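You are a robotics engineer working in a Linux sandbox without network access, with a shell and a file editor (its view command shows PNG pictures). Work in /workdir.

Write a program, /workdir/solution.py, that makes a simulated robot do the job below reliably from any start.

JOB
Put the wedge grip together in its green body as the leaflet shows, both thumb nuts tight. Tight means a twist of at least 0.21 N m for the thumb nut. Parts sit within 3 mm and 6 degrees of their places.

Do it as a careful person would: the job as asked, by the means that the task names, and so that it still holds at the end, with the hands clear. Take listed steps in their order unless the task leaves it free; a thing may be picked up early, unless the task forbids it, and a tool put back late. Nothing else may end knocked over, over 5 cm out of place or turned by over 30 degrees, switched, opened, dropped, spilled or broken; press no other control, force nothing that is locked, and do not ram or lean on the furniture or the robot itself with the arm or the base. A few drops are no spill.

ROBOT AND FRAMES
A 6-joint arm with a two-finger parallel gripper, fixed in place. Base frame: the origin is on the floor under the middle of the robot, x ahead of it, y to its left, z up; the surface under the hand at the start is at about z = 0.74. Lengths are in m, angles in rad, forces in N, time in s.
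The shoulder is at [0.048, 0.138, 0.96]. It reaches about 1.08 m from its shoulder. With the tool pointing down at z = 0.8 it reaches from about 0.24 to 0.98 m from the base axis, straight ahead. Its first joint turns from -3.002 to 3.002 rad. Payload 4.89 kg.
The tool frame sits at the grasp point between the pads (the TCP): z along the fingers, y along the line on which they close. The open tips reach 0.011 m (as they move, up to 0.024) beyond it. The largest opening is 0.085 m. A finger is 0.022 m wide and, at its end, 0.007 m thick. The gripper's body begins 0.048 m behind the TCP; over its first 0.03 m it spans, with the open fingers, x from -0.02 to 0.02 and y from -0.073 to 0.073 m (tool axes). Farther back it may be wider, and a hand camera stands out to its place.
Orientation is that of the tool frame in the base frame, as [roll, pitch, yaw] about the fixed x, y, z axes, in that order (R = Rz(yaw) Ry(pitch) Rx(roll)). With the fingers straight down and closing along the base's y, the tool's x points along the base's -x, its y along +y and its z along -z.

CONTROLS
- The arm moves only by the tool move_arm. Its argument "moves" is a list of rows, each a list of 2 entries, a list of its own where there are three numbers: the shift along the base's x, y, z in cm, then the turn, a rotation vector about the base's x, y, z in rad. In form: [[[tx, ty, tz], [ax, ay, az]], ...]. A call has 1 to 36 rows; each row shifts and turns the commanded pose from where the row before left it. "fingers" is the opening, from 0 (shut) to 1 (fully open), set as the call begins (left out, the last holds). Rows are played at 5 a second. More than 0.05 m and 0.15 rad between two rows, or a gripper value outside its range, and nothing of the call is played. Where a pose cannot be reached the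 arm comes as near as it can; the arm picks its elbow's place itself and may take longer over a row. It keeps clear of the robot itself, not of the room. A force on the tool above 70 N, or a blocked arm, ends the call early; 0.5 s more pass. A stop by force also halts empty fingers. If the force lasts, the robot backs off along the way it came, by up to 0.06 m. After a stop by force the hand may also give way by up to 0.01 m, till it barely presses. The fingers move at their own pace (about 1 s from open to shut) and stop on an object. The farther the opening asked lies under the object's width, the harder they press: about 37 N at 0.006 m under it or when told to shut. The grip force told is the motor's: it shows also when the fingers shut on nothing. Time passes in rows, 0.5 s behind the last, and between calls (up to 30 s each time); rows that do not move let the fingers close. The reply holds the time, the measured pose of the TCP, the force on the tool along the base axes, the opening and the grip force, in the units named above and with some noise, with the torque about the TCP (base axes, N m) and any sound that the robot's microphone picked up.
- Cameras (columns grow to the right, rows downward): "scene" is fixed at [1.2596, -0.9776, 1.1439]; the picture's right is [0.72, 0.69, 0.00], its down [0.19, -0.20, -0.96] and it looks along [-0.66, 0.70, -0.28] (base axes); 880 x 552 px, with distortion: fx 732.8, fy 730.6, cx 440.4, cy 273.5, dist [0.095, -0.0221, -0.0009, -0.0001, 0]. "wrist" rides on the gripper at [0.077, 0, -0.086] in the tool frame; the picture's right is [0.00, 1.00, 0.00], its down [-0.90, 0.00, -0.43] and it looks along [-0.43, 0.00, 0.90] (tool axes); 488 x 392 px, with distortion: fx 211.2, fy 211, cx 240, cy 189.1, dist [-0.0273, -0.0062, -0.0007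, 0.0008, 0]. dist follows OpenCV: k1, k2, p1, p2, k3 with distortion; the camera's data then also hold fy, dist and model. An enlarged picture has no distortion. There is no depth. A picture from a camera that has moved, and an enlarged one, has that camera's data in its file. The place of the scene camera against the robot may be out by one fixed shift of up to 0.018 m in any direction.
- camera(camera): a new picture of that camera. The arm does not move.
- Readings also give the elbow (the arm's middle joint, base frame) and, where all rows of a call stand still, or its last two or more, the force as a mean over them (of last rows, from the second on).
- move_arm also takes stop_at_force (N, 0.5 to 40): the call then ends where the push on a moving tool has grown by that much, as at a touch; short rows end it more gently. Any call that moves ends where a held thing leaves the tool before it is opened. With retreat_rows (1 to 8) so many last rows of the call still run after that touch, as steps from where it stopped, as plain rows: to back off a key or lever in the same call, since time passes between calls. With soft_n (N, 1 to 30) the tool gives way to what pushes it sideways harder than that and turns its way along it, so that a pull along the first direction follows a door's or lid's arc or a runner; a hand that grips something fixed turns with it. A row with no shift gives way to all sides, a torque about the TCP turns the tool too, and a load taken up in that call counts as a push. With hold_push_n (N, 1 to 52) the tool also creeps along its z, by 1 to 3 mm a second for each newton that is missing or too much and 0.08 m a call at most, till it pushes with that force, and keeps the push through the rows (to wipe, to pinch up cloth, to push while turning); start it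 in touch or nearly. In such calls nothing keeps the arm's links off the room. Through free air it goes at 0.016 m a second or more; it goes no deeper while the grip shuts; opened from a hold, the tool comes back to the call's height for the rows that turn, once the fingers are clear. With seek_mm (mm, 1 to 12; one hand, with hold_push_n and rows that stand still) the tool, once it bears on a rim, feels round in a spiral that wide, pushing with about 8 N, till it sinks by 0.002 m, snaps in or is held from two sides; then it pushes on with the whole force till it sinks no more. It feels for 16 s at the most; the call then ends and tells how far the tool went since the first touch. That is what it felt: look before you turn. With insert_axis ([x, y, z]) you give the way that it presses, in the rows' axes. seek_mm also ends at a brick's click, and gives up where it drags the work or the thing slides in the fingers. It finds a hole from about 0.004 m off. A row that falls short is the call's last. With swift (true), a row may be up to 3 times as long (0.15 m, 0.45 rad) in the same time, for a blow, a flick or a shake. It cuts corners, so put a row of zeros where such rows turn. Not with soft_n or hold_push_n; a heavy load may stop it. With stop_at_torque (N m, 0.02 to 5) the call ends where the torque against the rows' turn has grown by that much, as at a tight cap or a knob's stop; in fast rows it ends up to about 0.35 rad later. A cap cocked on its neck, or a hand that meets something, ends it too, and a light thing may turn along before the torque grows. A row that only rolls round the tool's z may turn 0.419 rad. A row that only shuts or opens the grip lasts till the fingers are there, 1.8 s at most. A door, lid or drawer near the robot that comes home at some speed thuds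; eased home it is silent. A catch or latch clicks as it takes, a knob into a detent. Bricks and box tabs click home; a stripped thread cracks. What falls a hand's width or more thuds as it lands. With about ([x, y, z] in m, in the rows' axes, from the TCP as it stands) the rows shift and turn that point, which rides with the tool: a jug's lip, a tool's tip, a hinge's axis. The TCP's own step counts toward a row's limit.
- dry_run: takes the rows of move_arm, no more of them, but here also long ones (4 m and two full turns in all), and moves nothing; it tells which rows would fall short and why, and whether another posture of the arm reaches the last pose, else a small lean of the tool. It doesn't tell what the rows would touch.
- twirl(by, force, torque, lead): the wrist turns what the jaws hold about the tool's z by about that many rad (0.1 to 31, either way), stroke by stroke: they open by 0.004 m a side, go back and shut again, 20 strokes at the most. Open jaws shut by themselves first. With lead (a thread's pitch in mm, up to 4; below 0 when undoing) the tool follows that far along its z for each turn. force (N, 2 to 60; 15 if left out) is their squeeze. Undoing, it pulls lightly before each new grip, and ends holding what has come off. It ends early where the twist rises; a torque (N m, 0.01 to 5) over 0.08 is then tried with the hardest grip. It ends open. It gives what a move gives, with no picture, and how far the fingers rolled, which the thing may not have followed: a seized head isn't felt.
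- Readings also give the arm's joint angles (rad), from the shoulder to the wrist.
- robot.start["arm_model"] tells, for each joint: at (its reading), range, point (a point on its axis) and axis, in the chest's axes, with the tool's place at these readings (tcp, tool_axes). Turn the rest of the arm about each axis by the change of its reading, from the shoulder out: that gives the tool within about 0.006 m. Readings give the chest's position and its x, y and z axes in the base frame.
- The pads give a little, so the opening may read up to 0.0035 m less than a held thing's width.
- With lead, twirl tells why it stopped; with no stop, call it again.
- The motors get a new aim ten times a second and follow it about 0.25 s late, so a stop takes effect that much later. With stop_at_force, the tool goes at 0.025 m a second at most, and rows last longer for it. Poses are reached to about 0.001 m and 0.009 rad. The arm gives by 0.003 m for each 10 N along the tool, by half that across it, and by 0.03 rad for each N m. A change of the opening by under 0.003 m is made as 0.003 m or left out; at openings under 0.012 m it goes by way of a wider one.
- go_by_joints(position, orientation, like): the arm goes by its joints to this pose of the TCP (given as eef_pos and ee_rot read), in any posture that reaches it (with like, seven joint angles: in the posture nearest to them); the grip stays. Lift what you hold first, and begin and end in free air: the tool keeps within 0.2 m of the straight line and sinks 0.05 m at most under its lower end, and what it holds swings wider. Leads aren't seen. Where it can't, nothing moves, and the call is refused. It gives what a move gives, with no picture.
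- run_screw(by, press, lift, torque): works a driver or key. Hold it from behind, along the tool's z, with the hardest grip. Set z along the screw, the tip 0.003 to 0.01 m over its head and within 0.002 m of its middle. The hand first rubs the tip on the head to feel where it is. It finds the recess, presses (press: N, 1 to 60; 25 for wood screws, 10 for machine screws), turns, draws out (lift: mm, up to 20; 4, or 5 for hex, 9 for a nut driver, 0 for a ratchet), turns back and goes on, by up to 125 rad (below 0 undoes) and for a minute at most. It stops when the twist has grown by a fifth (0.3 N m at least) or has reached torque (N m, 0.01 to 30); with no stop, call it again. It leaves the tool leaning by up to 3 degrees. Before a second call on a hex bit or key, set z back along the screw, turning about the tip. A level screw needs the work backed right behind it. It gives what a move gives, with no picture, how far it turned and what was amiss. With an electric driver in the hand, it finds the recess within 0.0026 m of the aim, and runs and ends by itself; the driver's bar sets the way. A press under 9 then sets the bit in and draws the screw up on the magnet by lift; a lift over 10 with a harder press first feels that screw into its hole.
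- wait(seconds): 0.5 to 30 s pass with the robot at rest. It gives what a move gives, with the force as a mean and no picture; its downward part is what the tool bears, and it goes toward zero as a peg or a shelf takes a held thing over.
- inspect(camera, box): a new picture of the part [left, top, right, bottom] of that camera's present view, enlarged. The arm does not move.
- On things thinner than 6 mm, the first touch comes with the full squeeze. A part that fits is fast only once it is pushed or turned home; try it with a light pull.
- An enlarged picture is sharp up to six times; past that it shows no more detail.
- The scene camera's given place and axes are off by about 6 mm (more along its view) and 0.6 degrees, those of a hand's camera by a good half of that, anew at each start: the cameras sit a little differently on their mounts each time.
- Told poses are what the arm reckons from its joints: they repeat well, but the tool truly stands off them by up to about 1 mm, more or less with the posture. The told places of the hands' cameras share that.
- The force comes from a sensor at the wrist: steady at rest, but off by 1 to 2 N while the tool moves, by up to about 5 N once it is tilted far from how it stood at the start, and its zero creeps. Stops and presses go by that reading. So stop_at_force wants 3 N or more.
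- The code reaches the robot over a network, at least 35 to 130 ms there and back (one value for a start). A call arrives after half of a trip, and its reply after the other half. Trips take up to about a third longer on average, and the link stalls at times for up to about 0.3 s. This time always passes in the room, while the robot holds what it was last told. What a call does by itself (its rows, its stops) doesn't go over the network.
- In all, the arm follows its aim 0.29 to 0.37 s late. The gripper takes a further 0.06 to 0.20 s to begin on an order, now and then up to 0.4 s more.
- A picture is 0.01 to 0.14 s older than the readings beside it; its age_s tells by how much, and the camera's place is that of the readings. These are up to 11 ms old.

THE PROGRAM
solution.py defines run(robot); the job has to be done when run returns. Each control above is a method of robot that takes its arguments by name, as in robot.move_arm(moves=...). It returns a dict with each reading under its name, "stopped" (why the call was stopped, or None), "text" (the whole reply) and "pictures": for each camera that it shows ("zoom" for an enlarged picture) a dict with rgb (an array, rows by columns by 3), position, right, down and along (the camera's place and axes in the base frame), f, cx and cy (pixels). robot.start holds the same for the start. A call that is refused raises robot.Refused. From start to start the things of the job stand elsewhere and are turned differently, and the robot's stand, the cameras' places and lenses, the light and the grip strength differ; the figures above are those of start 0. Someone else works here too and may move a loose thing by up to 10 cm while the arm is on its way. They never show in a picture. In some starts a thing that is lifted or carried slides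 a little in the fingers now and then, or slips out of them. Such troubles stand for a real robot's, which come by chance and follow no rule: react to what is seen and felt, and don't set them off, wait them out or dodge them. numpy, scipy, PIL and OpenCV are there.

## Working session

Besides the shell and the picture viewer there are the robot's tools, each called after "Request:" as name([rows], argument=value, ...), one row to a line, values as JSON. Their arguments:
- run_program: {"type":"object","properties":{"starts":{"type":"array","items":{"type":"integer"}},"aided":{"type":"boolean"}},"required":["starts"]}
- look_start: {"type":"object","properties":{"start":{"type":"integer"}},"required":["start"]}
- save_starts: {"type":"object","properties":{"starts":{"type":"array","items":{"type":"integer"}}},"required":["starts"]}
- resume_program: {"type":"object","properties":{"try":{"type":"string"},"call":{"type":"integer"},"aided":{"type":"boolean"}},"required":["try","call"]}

Start 0 reads:
time: 0.0
eef_pos: [0.5324, 0.1747, 1.074]
ee_rot: [3.142, 0.0, -3.141]
ft_force: [0.0, 0.0, 0.0]
wrist_torque: [0.0, 0.0, 0.0]
gripper_width: 0.0853
grip_force: 0.0
joint angles: [0.086, -0.002, 0.0, 1.749, 1.747, 1.571, 0.086]
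elbow: [0.0591, 0.007, 1.3849]
chest position: [-0.0002, -0.0, 0.96]
chest axes: [[1.0, -0.0004, 0.0], [0.0004, 1.0, 0.0], [0.0, 0.0, 1.0]]
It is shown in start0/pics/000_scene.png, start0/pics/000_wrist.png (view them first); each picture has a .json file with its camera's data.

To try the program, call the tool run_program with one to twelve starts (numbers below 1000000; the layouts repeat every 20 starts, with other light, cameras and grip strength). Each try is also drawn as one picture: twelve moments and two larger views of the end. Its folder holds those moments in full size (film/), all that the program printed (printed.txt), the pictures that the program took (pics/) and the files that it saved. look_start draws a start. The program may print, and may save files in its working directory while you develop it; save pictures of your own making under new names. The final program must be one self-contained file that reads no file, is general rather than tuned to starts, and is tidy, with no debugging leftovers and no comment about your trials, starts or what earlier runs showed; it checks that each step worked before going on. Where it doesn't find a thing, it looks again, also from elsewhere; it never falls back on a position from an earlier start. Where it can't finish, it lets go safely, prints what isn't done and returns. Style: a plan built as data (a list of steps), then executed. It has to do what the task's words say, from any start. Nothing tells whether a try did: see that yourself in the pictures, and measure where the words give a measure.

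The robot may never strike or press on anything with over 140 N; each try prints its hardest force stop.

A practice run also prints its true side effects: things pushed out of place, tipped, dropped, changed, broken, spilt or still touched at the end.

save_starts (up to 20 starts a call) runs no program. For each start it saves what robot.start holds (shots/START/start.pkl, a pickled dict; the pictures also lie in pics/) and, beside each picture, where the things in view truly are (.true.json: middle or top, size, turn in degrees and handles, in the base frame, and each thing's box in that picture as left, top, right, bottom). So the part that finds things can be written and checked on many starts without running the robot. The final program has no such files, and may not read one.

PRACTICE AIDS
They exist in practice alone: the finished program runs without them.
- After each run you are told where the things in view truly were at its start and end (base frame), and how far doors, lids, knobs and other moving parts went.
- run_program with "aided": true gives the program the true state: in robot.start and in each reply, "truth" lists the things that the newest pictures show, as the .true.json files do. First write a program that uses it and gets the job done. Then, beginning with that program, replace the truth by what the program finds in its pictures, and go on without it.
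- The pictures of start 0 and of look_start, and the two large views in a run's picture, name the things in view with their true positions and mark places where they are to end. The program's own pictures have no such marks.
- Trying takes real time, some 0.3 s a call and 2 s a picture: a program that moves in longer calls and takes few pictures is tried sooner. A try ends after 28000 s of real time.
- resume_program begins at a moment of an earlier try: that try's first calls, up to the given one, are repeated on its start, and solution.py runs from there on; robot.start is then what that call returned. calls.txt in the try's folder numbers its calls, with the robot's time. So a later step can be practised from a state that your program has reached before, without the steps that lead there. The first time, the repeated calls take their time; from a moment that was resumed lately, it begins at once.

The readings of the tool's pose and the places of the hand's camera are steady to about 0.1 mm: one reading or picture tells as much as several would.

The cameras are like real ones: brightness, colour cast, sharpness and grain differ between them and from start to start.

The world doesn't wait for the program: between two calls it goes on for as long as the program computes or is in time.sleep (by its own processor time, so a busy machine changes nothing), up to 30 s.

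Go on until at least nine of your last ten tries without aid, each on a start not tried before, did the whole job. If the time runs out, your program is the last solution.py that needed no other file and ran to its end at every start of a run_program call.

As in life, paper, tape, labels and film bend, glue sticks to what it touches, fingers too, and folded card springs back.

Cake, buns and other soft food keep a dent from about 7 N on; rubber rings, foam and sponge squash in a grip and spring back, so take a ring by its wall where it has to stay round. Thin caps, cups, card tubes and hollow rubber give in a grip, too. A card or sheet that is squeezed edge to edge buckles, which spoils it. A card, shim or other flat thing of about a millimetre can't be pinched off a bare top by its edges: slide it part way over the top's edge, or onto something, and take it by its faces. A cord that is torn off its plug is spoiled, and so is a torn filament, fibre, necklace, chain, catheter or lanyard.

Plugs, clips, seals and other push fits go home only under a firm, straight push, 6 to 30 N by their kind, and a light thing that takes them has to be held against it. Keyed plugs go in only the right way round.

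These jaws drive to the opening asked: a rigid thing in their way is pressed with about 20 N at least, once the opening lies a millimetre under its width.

```bash
cd /workdir; ls -laR . | head -50; cat start0/pics/*.json; nproc; free -g; python3 -V; pip list 2>/dev/null
```

```text
.:
total 16
drwxr-xr-x  4 agent agent 4096 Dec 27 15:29 .
drwxr-xr-x 22 root  root  4096 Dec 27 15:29 ..
drwxr-xr-x  2 agent agent 4096 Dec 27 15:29 pics
drwxr-xr-x  3 agent agent 4096 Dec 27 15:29 start0

./pics:
total 8
drwxr-xr-x 2 agent agent 4096 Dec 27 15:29 .
drwxr-xr-x 4 agent agent 4096 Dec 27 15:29 ..

./start0:
total 12
drwxr-xr-x 3 agent agent 4096 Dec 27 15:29 .
drwxr-xr-x 4 agent agent 4096 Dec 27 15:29 ..
drwxr-xr-x 2 agent agent 4096 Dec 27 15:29 pics

./start0/pics:
total 988
drwxr-xr-x 2 agent agent   4096 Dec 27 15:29 .
drwxr-xr-x 3 agent agent   4096 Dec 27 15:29 ..
-rw-r--r-- 1 agent agent    277 Jan  1  1970 000_scene.json
-rw-r--r-- 1 agent agent 749503 Jan  1  1970 000_scene.png
-rw-r--r-- 1 agent agent    275 Jan  1  1970 000_wrist.json
-rw-r--r-- 1 agent agent 244884 Jan  1  1970 000_wrist.png
{"position": [1.2596, -0.9776, 1.1439], "right": [0.7243, 0.6895, 0.0], "down": [0.1922, -0.2019, -0.9604], "along": [-0.6622, 0.6956, -0.2787], "f": 732.8, "cx": 440.4, "cy": 273.5, "fy": 730.6, "dist": [0.095, -0.0221, -0.0009, -0.0001, 0], "model": "radial", "age_s": 0.057}{"position": [0.4557, 0.1746, 1.1606], "right": [0.0001, 1.0, 0.0016], "down": [0.9022, -0.0009, 0.4315], "along": [0.4315, 0.0014, -0.9022], "f": 211.2, "cx": 240.0, "cy": 189.1, "fy": 211.0, "dist": [-0.0273, -0.0062, -0.0007, 0.0008, 0], "model": "radial", "age_s": 0.025}2
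               total        used        free      shared  buff/cache   available
Mem:               3           0           3           0           0           3
Swap:              0           0           0
Python 3.13.15
```

View /workdir/start0/pics/000_scene.png

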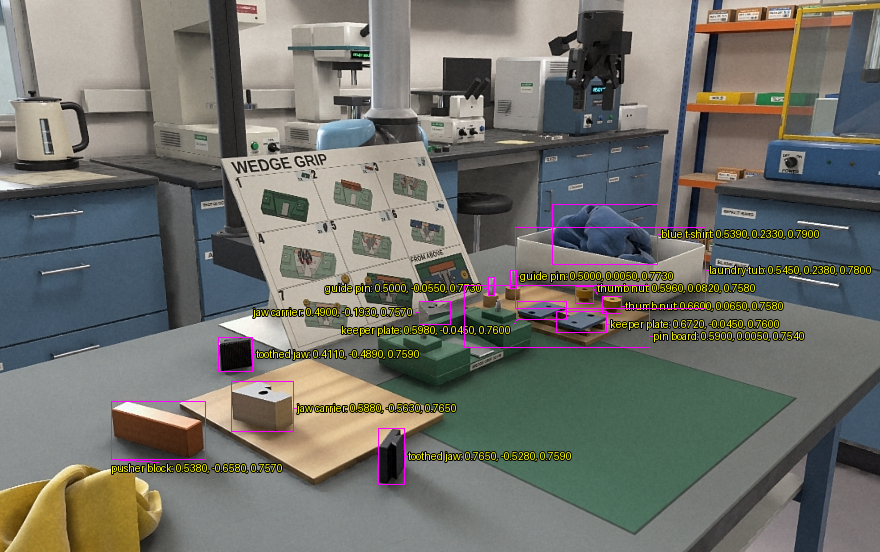

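View /workdir/start0/pics/000_wrist.png

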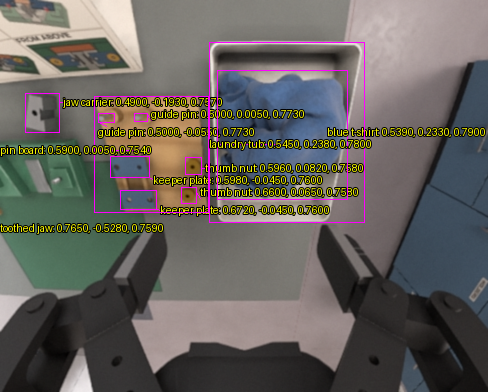

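Request:
save_starts(starts=[0,1,2,3,4,5,6,7,8,9,10,11,12,13,14,15,16,17,18,19])

```text
shots/0: start.pkl, pics/000_scene.true.json, pics/000_wrist.true.json
shots/1: start.pkl, pics/000_scene.true.json, pics/000_wrist.true.json
shots/2: start.pkl, pics/000_scene.true.json, pics/000_wrist.true.json
shots/3: start.pkl, pics/000_scene.true.json, pics/000_wrist.true.json
shots/4: start.pkl, pics/000_scene.true.json, pics/000_wrist.true.json
start 5: the simulator could not run this start; take another
shots/6: start.pkl, pics/000_scene.true.json, pics/000_wrist.true.json
shots/7: start.pkl, pics/000_scene.true.json, pics/000_wrist.true.json
shots/8: start.pkl, pics/000_scene.true.json, pics/000_wrist.true.json
shots/9: start.pkl, pics/000_scene.true.json, pics/000_wrist.true.json
shots/10: start.pkl, pics/000_scene.true.json, pics/000_wrist.true.json
shots/11: start.pkl, pics/000_scene.true.json, pics/000_wrist.true.json
shots/12: start.pkl, pics/000_scene.true.json, pics/000_wrist.true.json
shots/13: start.pkl, pics/000_scene.true.json, pics/000_wrist.true.json
shots/14: start.pkl, pics/000_scene.true.json, pics/000_wrist.true.json
shots/15: start.pkl, pics/000_scene.true.json, pics/000_wrist.true.json
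shots/16: start.pkl, pics/000_scene.true.json, pics/000_wrist.true.json
shots/17: start.pkl, pics/000_scene.true.json, pics/000_wrist.true.json
shots/18: start.pkl, pics/000_scene.true.json, pics/000_wrist.true.json
shots/19: start.pkl, pics/000_scene.true.json, pics/000_wrist.true.json
```

```bash
cd /workdir; cat > solution.py <<'EOF'
import pickle
def run(robot):
    for k,v in robot.start.items():
        if k!='pictures': print(k, v)
    robot.inspect(camera='scene', box=[215,135,495,355])
    robot.inspect(camera='scene', box=[225,160,365,250])
    robot.inspect(camera='scene', box=[320,145,460,235])
    robot.inspect(camera='scene', box=[250,215,390,305])
    robot.inspect(camera='scene', box=[345,200,485,290])
    robot.inspect(camera='scene', box=[275,265,415,355])
    robot.inspect(camera='scene', box=[370,285,540,395])
    r=robot.inspect(camera='scene', box=[470,255,650,355])
    robot.inspect(camera='scene', box=[100,330,420,490])
    print(r)
EOF
```

```text
(no output)
```

Request:
run_program(starts=[0], aided=true)

```text
start 0: the program ran to its end; ended at 1 s after 9 calls; force stops 0; side effects: none; picture: runs/002_start0/film.png
truly, at the start (base frame, m): pusher block middle [0.538, -0.658, 0.757], turned 17.0 degrees; jaw carrier middle [0.588, -0.563, 0.765], turned -89.0 degrees; toothed jaw middle [0.765, -0.528, 0.759], turned 28.0 degrees; jaw carrier middle [0.49, -0.193, 0.757], turned -106.0 degrees; toothed jaw middle [0.411, -0.489, 0.759], turned 159.0 degrees; guide pin middle [0.5, -0.055, 0.773], turned 90.0 degrees; keeper plate middle [0.672, -0.045, 0.76], turned -90.0 degrees; guide pin middle [0.5, 0.005, 0.773], turned 90.0 degrees; keeper plate middle [0.598, -0.045, 0.76], turned 90.0 degrees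; thumb nut middle [0.66, 0.065, 0.758], turned 90.0 degrees; thumb nut middle [0.596, 0.082, 0.758], turned 50.0 degrees; blue t-shirt middle [0.539, 0.233, 0.79], its own corners (two of the hem, then the upper outer ends) [[0.497, 0.137, 0.746], [0.515, 0.168, 0.745], [0.579, 0.137, 0.774], [0.565, 0.138, 0.748]], the middle of its top edge [0.56, 0.289, 0.825], 12% lying open; laundry tub middle [0.545, 0.238, 0.78], turned 90.0 degrees; pin board middle [0.59, 0.005, 0.754], turned 90.0 degrees
truly, at the end (base frame, m): pusher block middle [0.538, -0.658, 0.757], turned 17.0 degrees; jaw carrier middle [0.588, -0.563, 0.765], turned -89.0 degrees; toothed jaw middle [0.765, -0.528, 0.759], turned 28.0 degrees; jaw carrier middle [0.49, -0.193, 0.757], turned -106.0 degrees; toothed jaw middle [0.411, -0.489, 0.759], turned 159.0 degrees; guide pin middle [0.5, -0.055, 0.773], turned 90.0 degrees; keeper plate middle [0.672, -0.045, 0.76], turned -90.0 degrees; guide pin middle [0.5, 0.005, 0.773], turned 90.0 degrees; keeper plate middle [0.598, -0.045, 0.76], turned 90.0 degrees; thumb nut middle [0.66, 0.065, 0.758], turned 90.0 degrees; thumb nut middle [0.596, 0.082, 0.758], turned 50.0 degrees; blue t-shirt middle [0.539, 0.233, 0.79], its own corners (two of the hem, then the upper outer ends) [[0.497, 0.137, 0.746], [0.515, 0.168, 0.745], [0.579, 0.137, 0.774], [0.565, 0.138, 0.748]], the middle of its top edge [0.56, 0.289, 0.825], 12% lying open; laundry tub middle [0.545, 0.238, 0.78], turned 90.0 degrees; pin board middle [0.59, 0.005, 0.754], turned 90.0 degrees
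ot_top_z': [0.758, 0.763]}, {'name': 'guide pin', 'centre': [0.5, 0.005, 0.773], 'size': [0.01, 0.01, 0.05], 'yaw': 90.0, 'tilt': 0, 'foot_top_z': [0.748, 0.798]}, {'name': 'keeper plate', 'centre': [0.598, -0.045, 0.76], 'size': [0.07, 0.044, 0.005], 'yaw': 90.0, 'tilt': 0, 'foot_top_z': [0.758, 0.763]}, {'name': 'thumb nut', 'centre': [0.66, 0.065, 0.758], 'size': [0.03, 0.03, 0.021], 'yaw': 90.0, 'tilt': 0, 'foot_top_z': [0.748, 0.769]}, {'name': 'thumb nut', 'centre': [0.596, 0.082, 0.758], 'size': [0.03, 0.03, 0.021], 'yaw': 50.0, 'tilt': 0, 'foot_top_z': [0.748, 0.769]}, {'name': 'blue t-shirt', 'centre': [0.539, 0.233, 0.79], 'corners': [[0.438, 0.139, 0.759], [0.634, 0.154, 0.749], [0.656, 0.279, 0.756], [0.453, 0.321, 0.815]], 'top_z': 0.886, 'own_corners': [[0.497, 0.137, 0.746], [0.515, 0.168, 0.745], [0.579, 0.137, 0.774], [0.565, 0.138, 0.748]], 'lies_open': 0.12, 'neck': [0.56, 0.289, 0.825]}, {'name': 'laundry tub', 'centre': [0.545, 0.238, 0.78], 'size': [0.21, 0.29, 0.08], 'yaw': 90.0, 'tilt': 0, 'foot_top_z': [0.74, 0.82]}, {'name': 'pin board', 'centre': [0.59, 0.005, 0.754], 'size': [0.19, 0.24, 0.028], 'yaw': 90.0, 'tilt': 0, 'foot_top_z': [0.74, 0.768]}], 'pictures': {'zoom': {'position': array([ 1.2596, -0.9776,  1.1439]), 'right': array([0.7243, 0.6895, 0.    ]), 'down': array([ 0.1922, -0.2019, -0.9604]), 'along': array([-0.6622,  0.6956, -0.2787]), 'f': 3613.7, 'cx': -146.1, 'cy': 118.4, 'age_s': 0.087, 'rgb': array([[[ 51,  50,  48],
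        [ 58,  57,  53],
        [ 57,  55,  52],
        ...,
        [ 27,  39,  55],
        [ 29,  41,  59],
        [ 25,  39,  57]],

       [[ 58,  57,  53],
        [ 57,  56,  51],
        [ 57,  55,  52],
        ...,
        [ 28,  42,  58],
        [ 28,  43,  59],
        [ 30,  44,  61]],

       [[ 58,  57,  52],
        [ 56,  54,  51],
        [ 56,  54,  51],
        ...,
        [ 33,  45,  62],
        [ 34,  47,  64],
        [ 30,  42,  62]],

       ...,

       [[ 33,  58,  42],
        [ 91, 119, 100],
        [ 94, 122, 104],
        ...,
        [ 62,  91,  75],
        [ 60,  90,  75],
        [ 61,  91,  74]],

       [[ 44,  68,  51],
        [ 93, 117, 100],
        [ 93, 119, 102],
        ...,
        [ 63,  90,  74],
        [ 61,  90,  74],
        [ 61,  90,  75]],

       [[ 36,  61,  45],
        [ 90, 115,  98],
        [ 91, 116, 100],
        ...,
        [ 61,  87,  71],
        [ 64,  90,  74],
        [ 63,  89,  74]]], shape=(548, 880, 3), dtype=uint8)}}}
```

```bash
cd /workdir; ls -R runs | head -50; cut -c1-6000 runs/002_start0/printed.txt | head -30; ls -R shots/0; cat shots/0/pics/000_scene.true.json
```

```text
runs:
002_start0

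runs/002_start0:
calls.txt
film
film.png
pics
printed.txt
solution.py

runs/002_start0/film:
00_0s.png
01_0s.png
02_0s.png
03_0s.png
04_0s.png
05_0s.png
06_1s.png
07_1s.png
08_1s.png
09_1s.png
10_1s.png
11_1s.png

runs/002_start0/pics:
000_scene.json
000_scene.png
000_wrist.json
000_wrist.png
001_zoom.json
001_zoom.png
002_zoom.json
002_zoom.png
003_zoom.json
003_zoom.png
004_zoom.json
004_zoom.png
005_zoom.json
005_zoom.png
006_zoom.json
006_zoom.png
007_zoom.json
007_zoom.png
008_zoom.json
008_zoom.png
009_zoom.json
009_zoom.png
stopped None
text time: 0.0
eef_pos: [0.5324, 0.1747, 1.074]
ee_rot: [3.142, 0.0, -3.141]
ft_force: [0.0, 0.0, 0.0]
wrist_torque: [0.0, 0.0, 0.0]
gripper_width: 0.0853
grip_force: 0.0
joint angles: [0.086, -0.002, 0.0, 1.749, 1.747, 1.571, 0.086]
elbow: [0.0591, 0.007, 1.3849]
chest position: [-0.0002, -0.0, 0.96]
chest axes: [[1.0, -0.0004, 0.0], [0.0004, 1.0, 0.0], [0.0, 0.0, 1.0]]
time 0.0
eef_pos [0.5324, 0.1747, 1.074]
ee_rot [3.142, 0.0, -3.141]
ft_force [0.0, 0.0, 0.0]
wrist_torque [0.0, 0.0, 0.0]
gripper_width 0.0853
grip_force 0.0
joint angles [0.086, -0.002, 0.0, 1.749, 1.747, 1.571, 0.086]
elbow [0.0591, 0.007, 1.3849]
chest position [-0.0002, -0.0, 0.96]
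chest axes [[1.0, -0.0004, 0.0], [0.0004, 1.0, 0.0], [0.0, 0.0, 1.0]]
truth [{'name': 'pusher block', 'centre': [0.538, -0.658, 0.757], 'size': [0.106, 0.021, 0.034], 'yaw': 17.0, 'tilt': 0, 'foot_top_z': [0.74, 0.774]}, {'name': 'jaw carrier', 'centre': [0.588, -0.563, 0.765], 'size': [0.038, 0.06, 0.034], 'yaw': -89.0, 'tilt': 180, 'foot_top_z': [0.748, 0.782]}, {'name': 'toothed jaw', 'centre': [0.765, -0.528, 0.759], 'size': [0.016, 0.04, 0.039], 'yaw': 28.0, 'tilt': 0, 'foot_top_z': [0.74, 0.779]}, {'name': 'jaw carrier', 'centre': [0.49, -0.193, 0.757], 'size': [0.038, 0.06, 0.034], 'yaw': -106.0, 'tilt': 0, 'foot_top_z': [0.74, 0.774]}, {'name': 'toothed jaw', 'centre': [0.411, -0.489, 0.759], 'size': [0.016, 0.04, 0.039], 'yaw': 159.0, 'tilt': 0, 'foot_top_z': [0.74, 0.779]}, {'name': 'guide pin', 'centre': [0.5, -0.055, 0.773], 'size': [0.01, 0.01, 0.05], 'yaw': 90.0, 'tilt': 0, 'foot_top_z': [0.748, 0.798]}, {'name': 'keeper plate', 'centre': [0.672, -0.045, 0.76], 'size': [0.07, 0.044, 0.005], 'yaw': -90.0, 'tilt': 0, 'foot_top_z': [0.758, 0.763]}, {'name': 'guide pin', 'centre': [0.5, 0.005, 0.773], 'size': [0.01, 0.01, 0.05], 'yaw': 90.0, 'tilt': 0, 'foot_top_z': [0.748, 0.798]}, {'name': 'keeper plate', 'centre': [0.598, -0.045, 0.76], 'size': [0.07, 0.044, 0.005], 'yaw': 90.0, 'tilt': 0, 'foot_top_z': [0.758, 0.763]}, {'name': 'thumb nut', 'centre': [0.66, 0.065, 0.758], 'size': [0.03, 0.03, 0.021], 'yaw': 90.0, 'tilt': 0, 'foot_top_z': [0.748, 0.769]}, {'name': 'thumb nut', 'centre': [0.596, 0.082, 0.758], 'size': [0.03, 0.03, 0.021], 'yaw': 50.0, 'tilt': 0, 'foot_top_z': [0.748, 0.769]}, {'name': 'blue t-shirt', 'centre': [0.539, 0.233, 0.79], 'corners': [[0.438, 0.139, 0.759], [0.634, 0.154, 0.749], [0.656, 0.279, 0.756], [0.453, 0.321, 0.815]], 'top_z':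 0.886, 'own_corners': [[0.497, 0.137, 0.746], [0.515, 0.168, 0.745], [0.579, 0.137, 0.774], [0.565, 0.138, 0.748]], 'lies_open': 0.12, 'neck': [0.56, 0.289, 0.825]}, {'name': 'laundry tub', 'centre': [0.545, 0.238, 0.78], 'size': [0.21, 0.29, 0.08], 'yaw': 90.0, 'tilt': 0, 'foot_top_z': [0.74, 0.82]}, {'name': 'pin board', 'centre': [0.59, 0.005, 0.754], 'size': [0.19, 0.24, 0.028], 'yaw': 90.0, 'tilt': 0, 'foot_top_z': [0.74, 0.768]}]
arm_model {'at': [0.08517, -0.00087, 0.0, 1.74812, 1.74707, 1.5708, 0.08517], 'range': [[-2.96706, 2.96706], [-1.65806, 1.95477], [0.0, 0.0], [0.03491, 2.86234], [-1.15192, 4.76475], [-2.96706, 2.96706], [-3.05433, 3.05433]], 'point': [[0.06, 0.0, 0.0], [0.0483, 0.1375, 0.0], [0.0483, 0.1375, 0.0], [0.059, 0.0069, 0.425], [0.4435, 0.0397, 0.3562], [0.4327, 0.1663, 0.3562], [0.5324, 0.1748, 0.2562]], 'axis': [[0.0, 0.0, 1.0], [-0.085, 0.9964, 0.0], [0.0, 0.0, 0.0], [-0.085, 0.9964, 0.0], [0.085, -0.9964, 0.0], [-0.9964, -0.085, 0.0002], [-0.0002, 0.0, -1.0]], 'slides': [False, False, False, False, False, False, False], 'tcp': [0.5323, 0.1748, 0.1141], 'tool_axes': [[-1.0, 0.0001, 0.0002], [0.0001, 1.0, 0.0], [-0.0002, 0.0, -1.0]]}
{'stopped': None, 'text': '4.93 times; it has an f, cx and cy of its own', '4.93 times; it has an f, cx and cy of its own': '', 'truth': [{'name': 'pusher block', 'centre': [0.538, -0.658, 0.757], 'size': [0.106, 0.021, 0.034], 'yaw': 17.0, 'tilt': 0, 'foot_top_z': [0.74, 0.774]}, {'name': 'jaw carrier', 'centre': [0.588, -0.563, 0.765], 'size': [0.038, 0.06, 0.034], 'yaw': -89.0, 'tilt': 180, 'foot_top_z': [0.748, 0.782]}, {'name': 'toothed jaw', 'centre': [0.765, -0.528, 0.759], 'size': [0.016, 0.04, 0.039], 'yaw': 28.0, 'tilt': 0, 'foot_top_z': [0.74, 0.779]}, {'name': 'jaw carrier', 'centre': [0.49, -0.193, 0.757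], 'size': [0.038, 0.06, 0.034], 'yaw': -106.0, 'tilt': 0, 'foot_top_z': [0.74, 0.774]}, {'name': 'toothed jaw', 'centre': [0.411, -0.489, 0.759], 'size': [0.016, 0.04, 0.039], 'yaw': 159.0, 'tilt': 0, 'foot_top_z': [0.74, 0.779]}, {'name': 'guide pin', 'centre': [0.5, -0.055, 0.773], 'size': [0.01, 0.01, 0.05], 'yaw': 90.0, 'tilt': 0, 'foot_top_z': [0.748, 0.798]}, {'name': 'keeper plate', 'centre': [0.672, -0.045, 0.76], 'size': [0.07, 0.044, 0.005], 'yaw': -90.0, 'tilt': 0, 'foot_top_z': [0.758, 0.763]}, {'name': 'guide pin', 'centre': [0.5, 0.005, 0.773], 'size': [0.01, 0.01, 0.05], 'yaw': 90.0, 'tilt': 0, 'foot_top_z': [0.748, 0.798]}, {'name': 'keeper plate', 'centre': [0.598, -0.045, 0.76], 'size': [0.07, 0.044, 0.005], 'yaw': 90.0, 'tilt': 0, 'foot_top_z': [0.758, 0.763]}, {'name': 'thumb nut', 'centre': [0.66, 0.065, 0.758], 'size': [0.03, 0.03, 0.021], 'yaw': 90.0, 'tilt': 0, 'foot_top_z': [0.748, 0.769]}, {'name': 'thumb nut', 'centre': [0.596, 0.082, 0.758], 'size': [0.03, 0.03, 0.021], 'yaw': 50.0, 'tilt': 0, 'foot_top_z': [0.748, 0.769]}, {'name': 'blue t-shirt', 'centre': [0.539, 0.233, 0.79], 'corners': [[0.438, 0.139, 0.759], [0.634, 0.154, 0.749], [0.656, 0.279, 0.756], [0.453, 0.321, 0.815]], 'top_z': 0.886, 'own_corners': [[0.497, 0.137, 0.746], [0.515, 0.168, 0.745], [0.579, 0.137, 0.774], [0.565, 0.138, 0.748]], 'lies_open': 0.12, 'neck': [0.56, 0.289, 0.825]}, {'name': 'laundry tub', 'centre': [0.545, 0.238, 0.78], 'size': [0.21, 0.29, 0.08], 'yaw': 90.0, 'tilt': 0, 'foot_top_z': [0.74, 0.82]}, {'name': 'pin board', 'centre': [0.59, 0.005, 0.754], 'size': [0.19, 0.24, 0.028], 'yaw': 90.0, 'tilt': 0, 'foot_top_z': [0.74, 0.768]}], 'pictures': {'zoom': {'position': array([ 1.2596, -0.9776,  1.1439]), 'right': array([0.7243, 0.6895, 0.    ]), 'down':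 array([ 0.1922, -0.2019, -0.9604]), 'along': array([-0.6622,  0.6956, -0.2787]), 'f': 3613.7, 'cx': -146.1, 'cy': 118.4, 'age_s': 0.087, 'rgb': array([[[ 51,  50,  48],
        [ 58,  57,  53],
        [ 57,  55,  52],
        ...,
        [ 27,  39,  55],
shots/0:
pics
start.pkl

shots/0/pics:
000_scene.json
000_scene.png
000_scene.true.json
000_wrist.json
000_wrist.png
000_wrist.true.json
{"time_s": 0.0, "things": [{"name": "pusher block", "centre": [0.538, -0.658, 0.757], "size": [0.106, 0.021, 0.034], "yaw": 17.0, "tilt": 0, "foot_top_z": [0.74, 0.774], "box": [111, 401, 205, 459]}, {"name": "jaw carrier", "centre": [0.588, -0.563, 0.765], "size": [0.038, 0.06, 0.034], "yaw": -89.0, "tilt": 180, "foot_top_z": [0.748, 0.782], "box": [231, 381, 293, 431]}, {"name": "toothed jaw", "centre": [0.765, -0.528, 0.759], "size": [0.016, 0.04, 0.039], "yaw": 28.0, "tilt": 0, "foot_top_z": [0.74, 0.779], "box": [378, 428, 404, 484]}, {"name": "jaw carrier", "centre": [0.49, -0.193, 0.757], "size": [0.038, 0.06, 0.034], "yaw": -106.0, "tilt": 0, "foot_top_z": [0.74, 0.774], "box": [419, 301, 450, 324]}, {"name": "toothed jaw", "centre": [0.411, -0.489, 0.759], "size": [0.016, 0.04, 0.039], "yaw": 159.0, "tilt": 0, "foot_top_z": [0.74, 0.779], "box": [218, 337, 252, 371]}, {"name": "guide pin", "centre": [0.5, -0.055, 0.773], "size": [0.01, 0.01, 0.05], "yaw": 90.0, "tilt": 0, "foot_top_z": [0.748, 0.798], "box": [488, 277, 494, 295]}, {"name": "keeper plate", "centre": [0.672, -0.045, 0.76], "size": [0.07, 0.044, 0.005], "yaw": -90.0, "tilt": 0, "foot_top_z": [0.758, 0.763], "box": [556, 311, 606, 332]}, {"name": "guide pin", "centre": [0.5, 0.005, 0.773], "size": [0.01, 0.01, 0.05], "yaw": 90.0, "tilt": 0, "foot_top_z": [0.748, 0.798], "box": [510, 270, 516, 288]}, {"name": "keeper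 plate", "centre": [0.598, -0.045, 0.76], "size": [0.07, 0.044, 0.005], "yaw": 90.0, "tilt": 0, "foot_top_z": [0.758, 0.763], "box": [517, 301, 566, 319]}, {"name": "thumb nut", "centre": [0.66, 0.065, 0.758], "size": [0.03, 0.03, 0.021], "yaw": 90.0, "tilt": 0, "foot_top_z": [0.748, 0.769], "box": [602, 296, 621, 313]}, {"name": "thumb nut", "centre": [0.596, 0.082, 0.758], "size": [0.03, 0.03, 0.021], "yaw": 50.0, "tilt": 0, "foot_top_z": [0.748, 0.769], "box": [575, 286, 593, 303]}, {"name": "blue t-shirt", "centre": [0.539, 0.233, 0.79], "corners": [[0.438, 0.139, 0.759], [0.634, 0.154, 0.749], [0.656, 0.279, 0.756], [0.453, 0.321, 0.815]], "top_z": 0.886, "own_corners": [[0.497, 0.137, 0.746], [0.515, 0.168, 0.745], [0.579, 0.137, 0.774], [0.565, 0.138, 0.748]], "lies_open": 0.12, "neck": [0.56, 0.289, 0.825], "box": [552, 204, 657, 264]}, {"name": "laundry tub", "centre": [0.545, 0.238, 0.78], "size": [0.21, 0.29, 0.08], "yaw": 90.0, "tilt": 0, "foot_top_z": [0.74, 0.82], "box": [515, 227, 705, 308]}, {"name": "pin board", "centre": [0.59, 0.005, 0.754], "size": [0.19, 0.24, 0.028], "yaw": 90.0, "tilt": 0, "foot_top_z": [0.74, 0.768], "box": [464, 285, 649, 347]}]}
```

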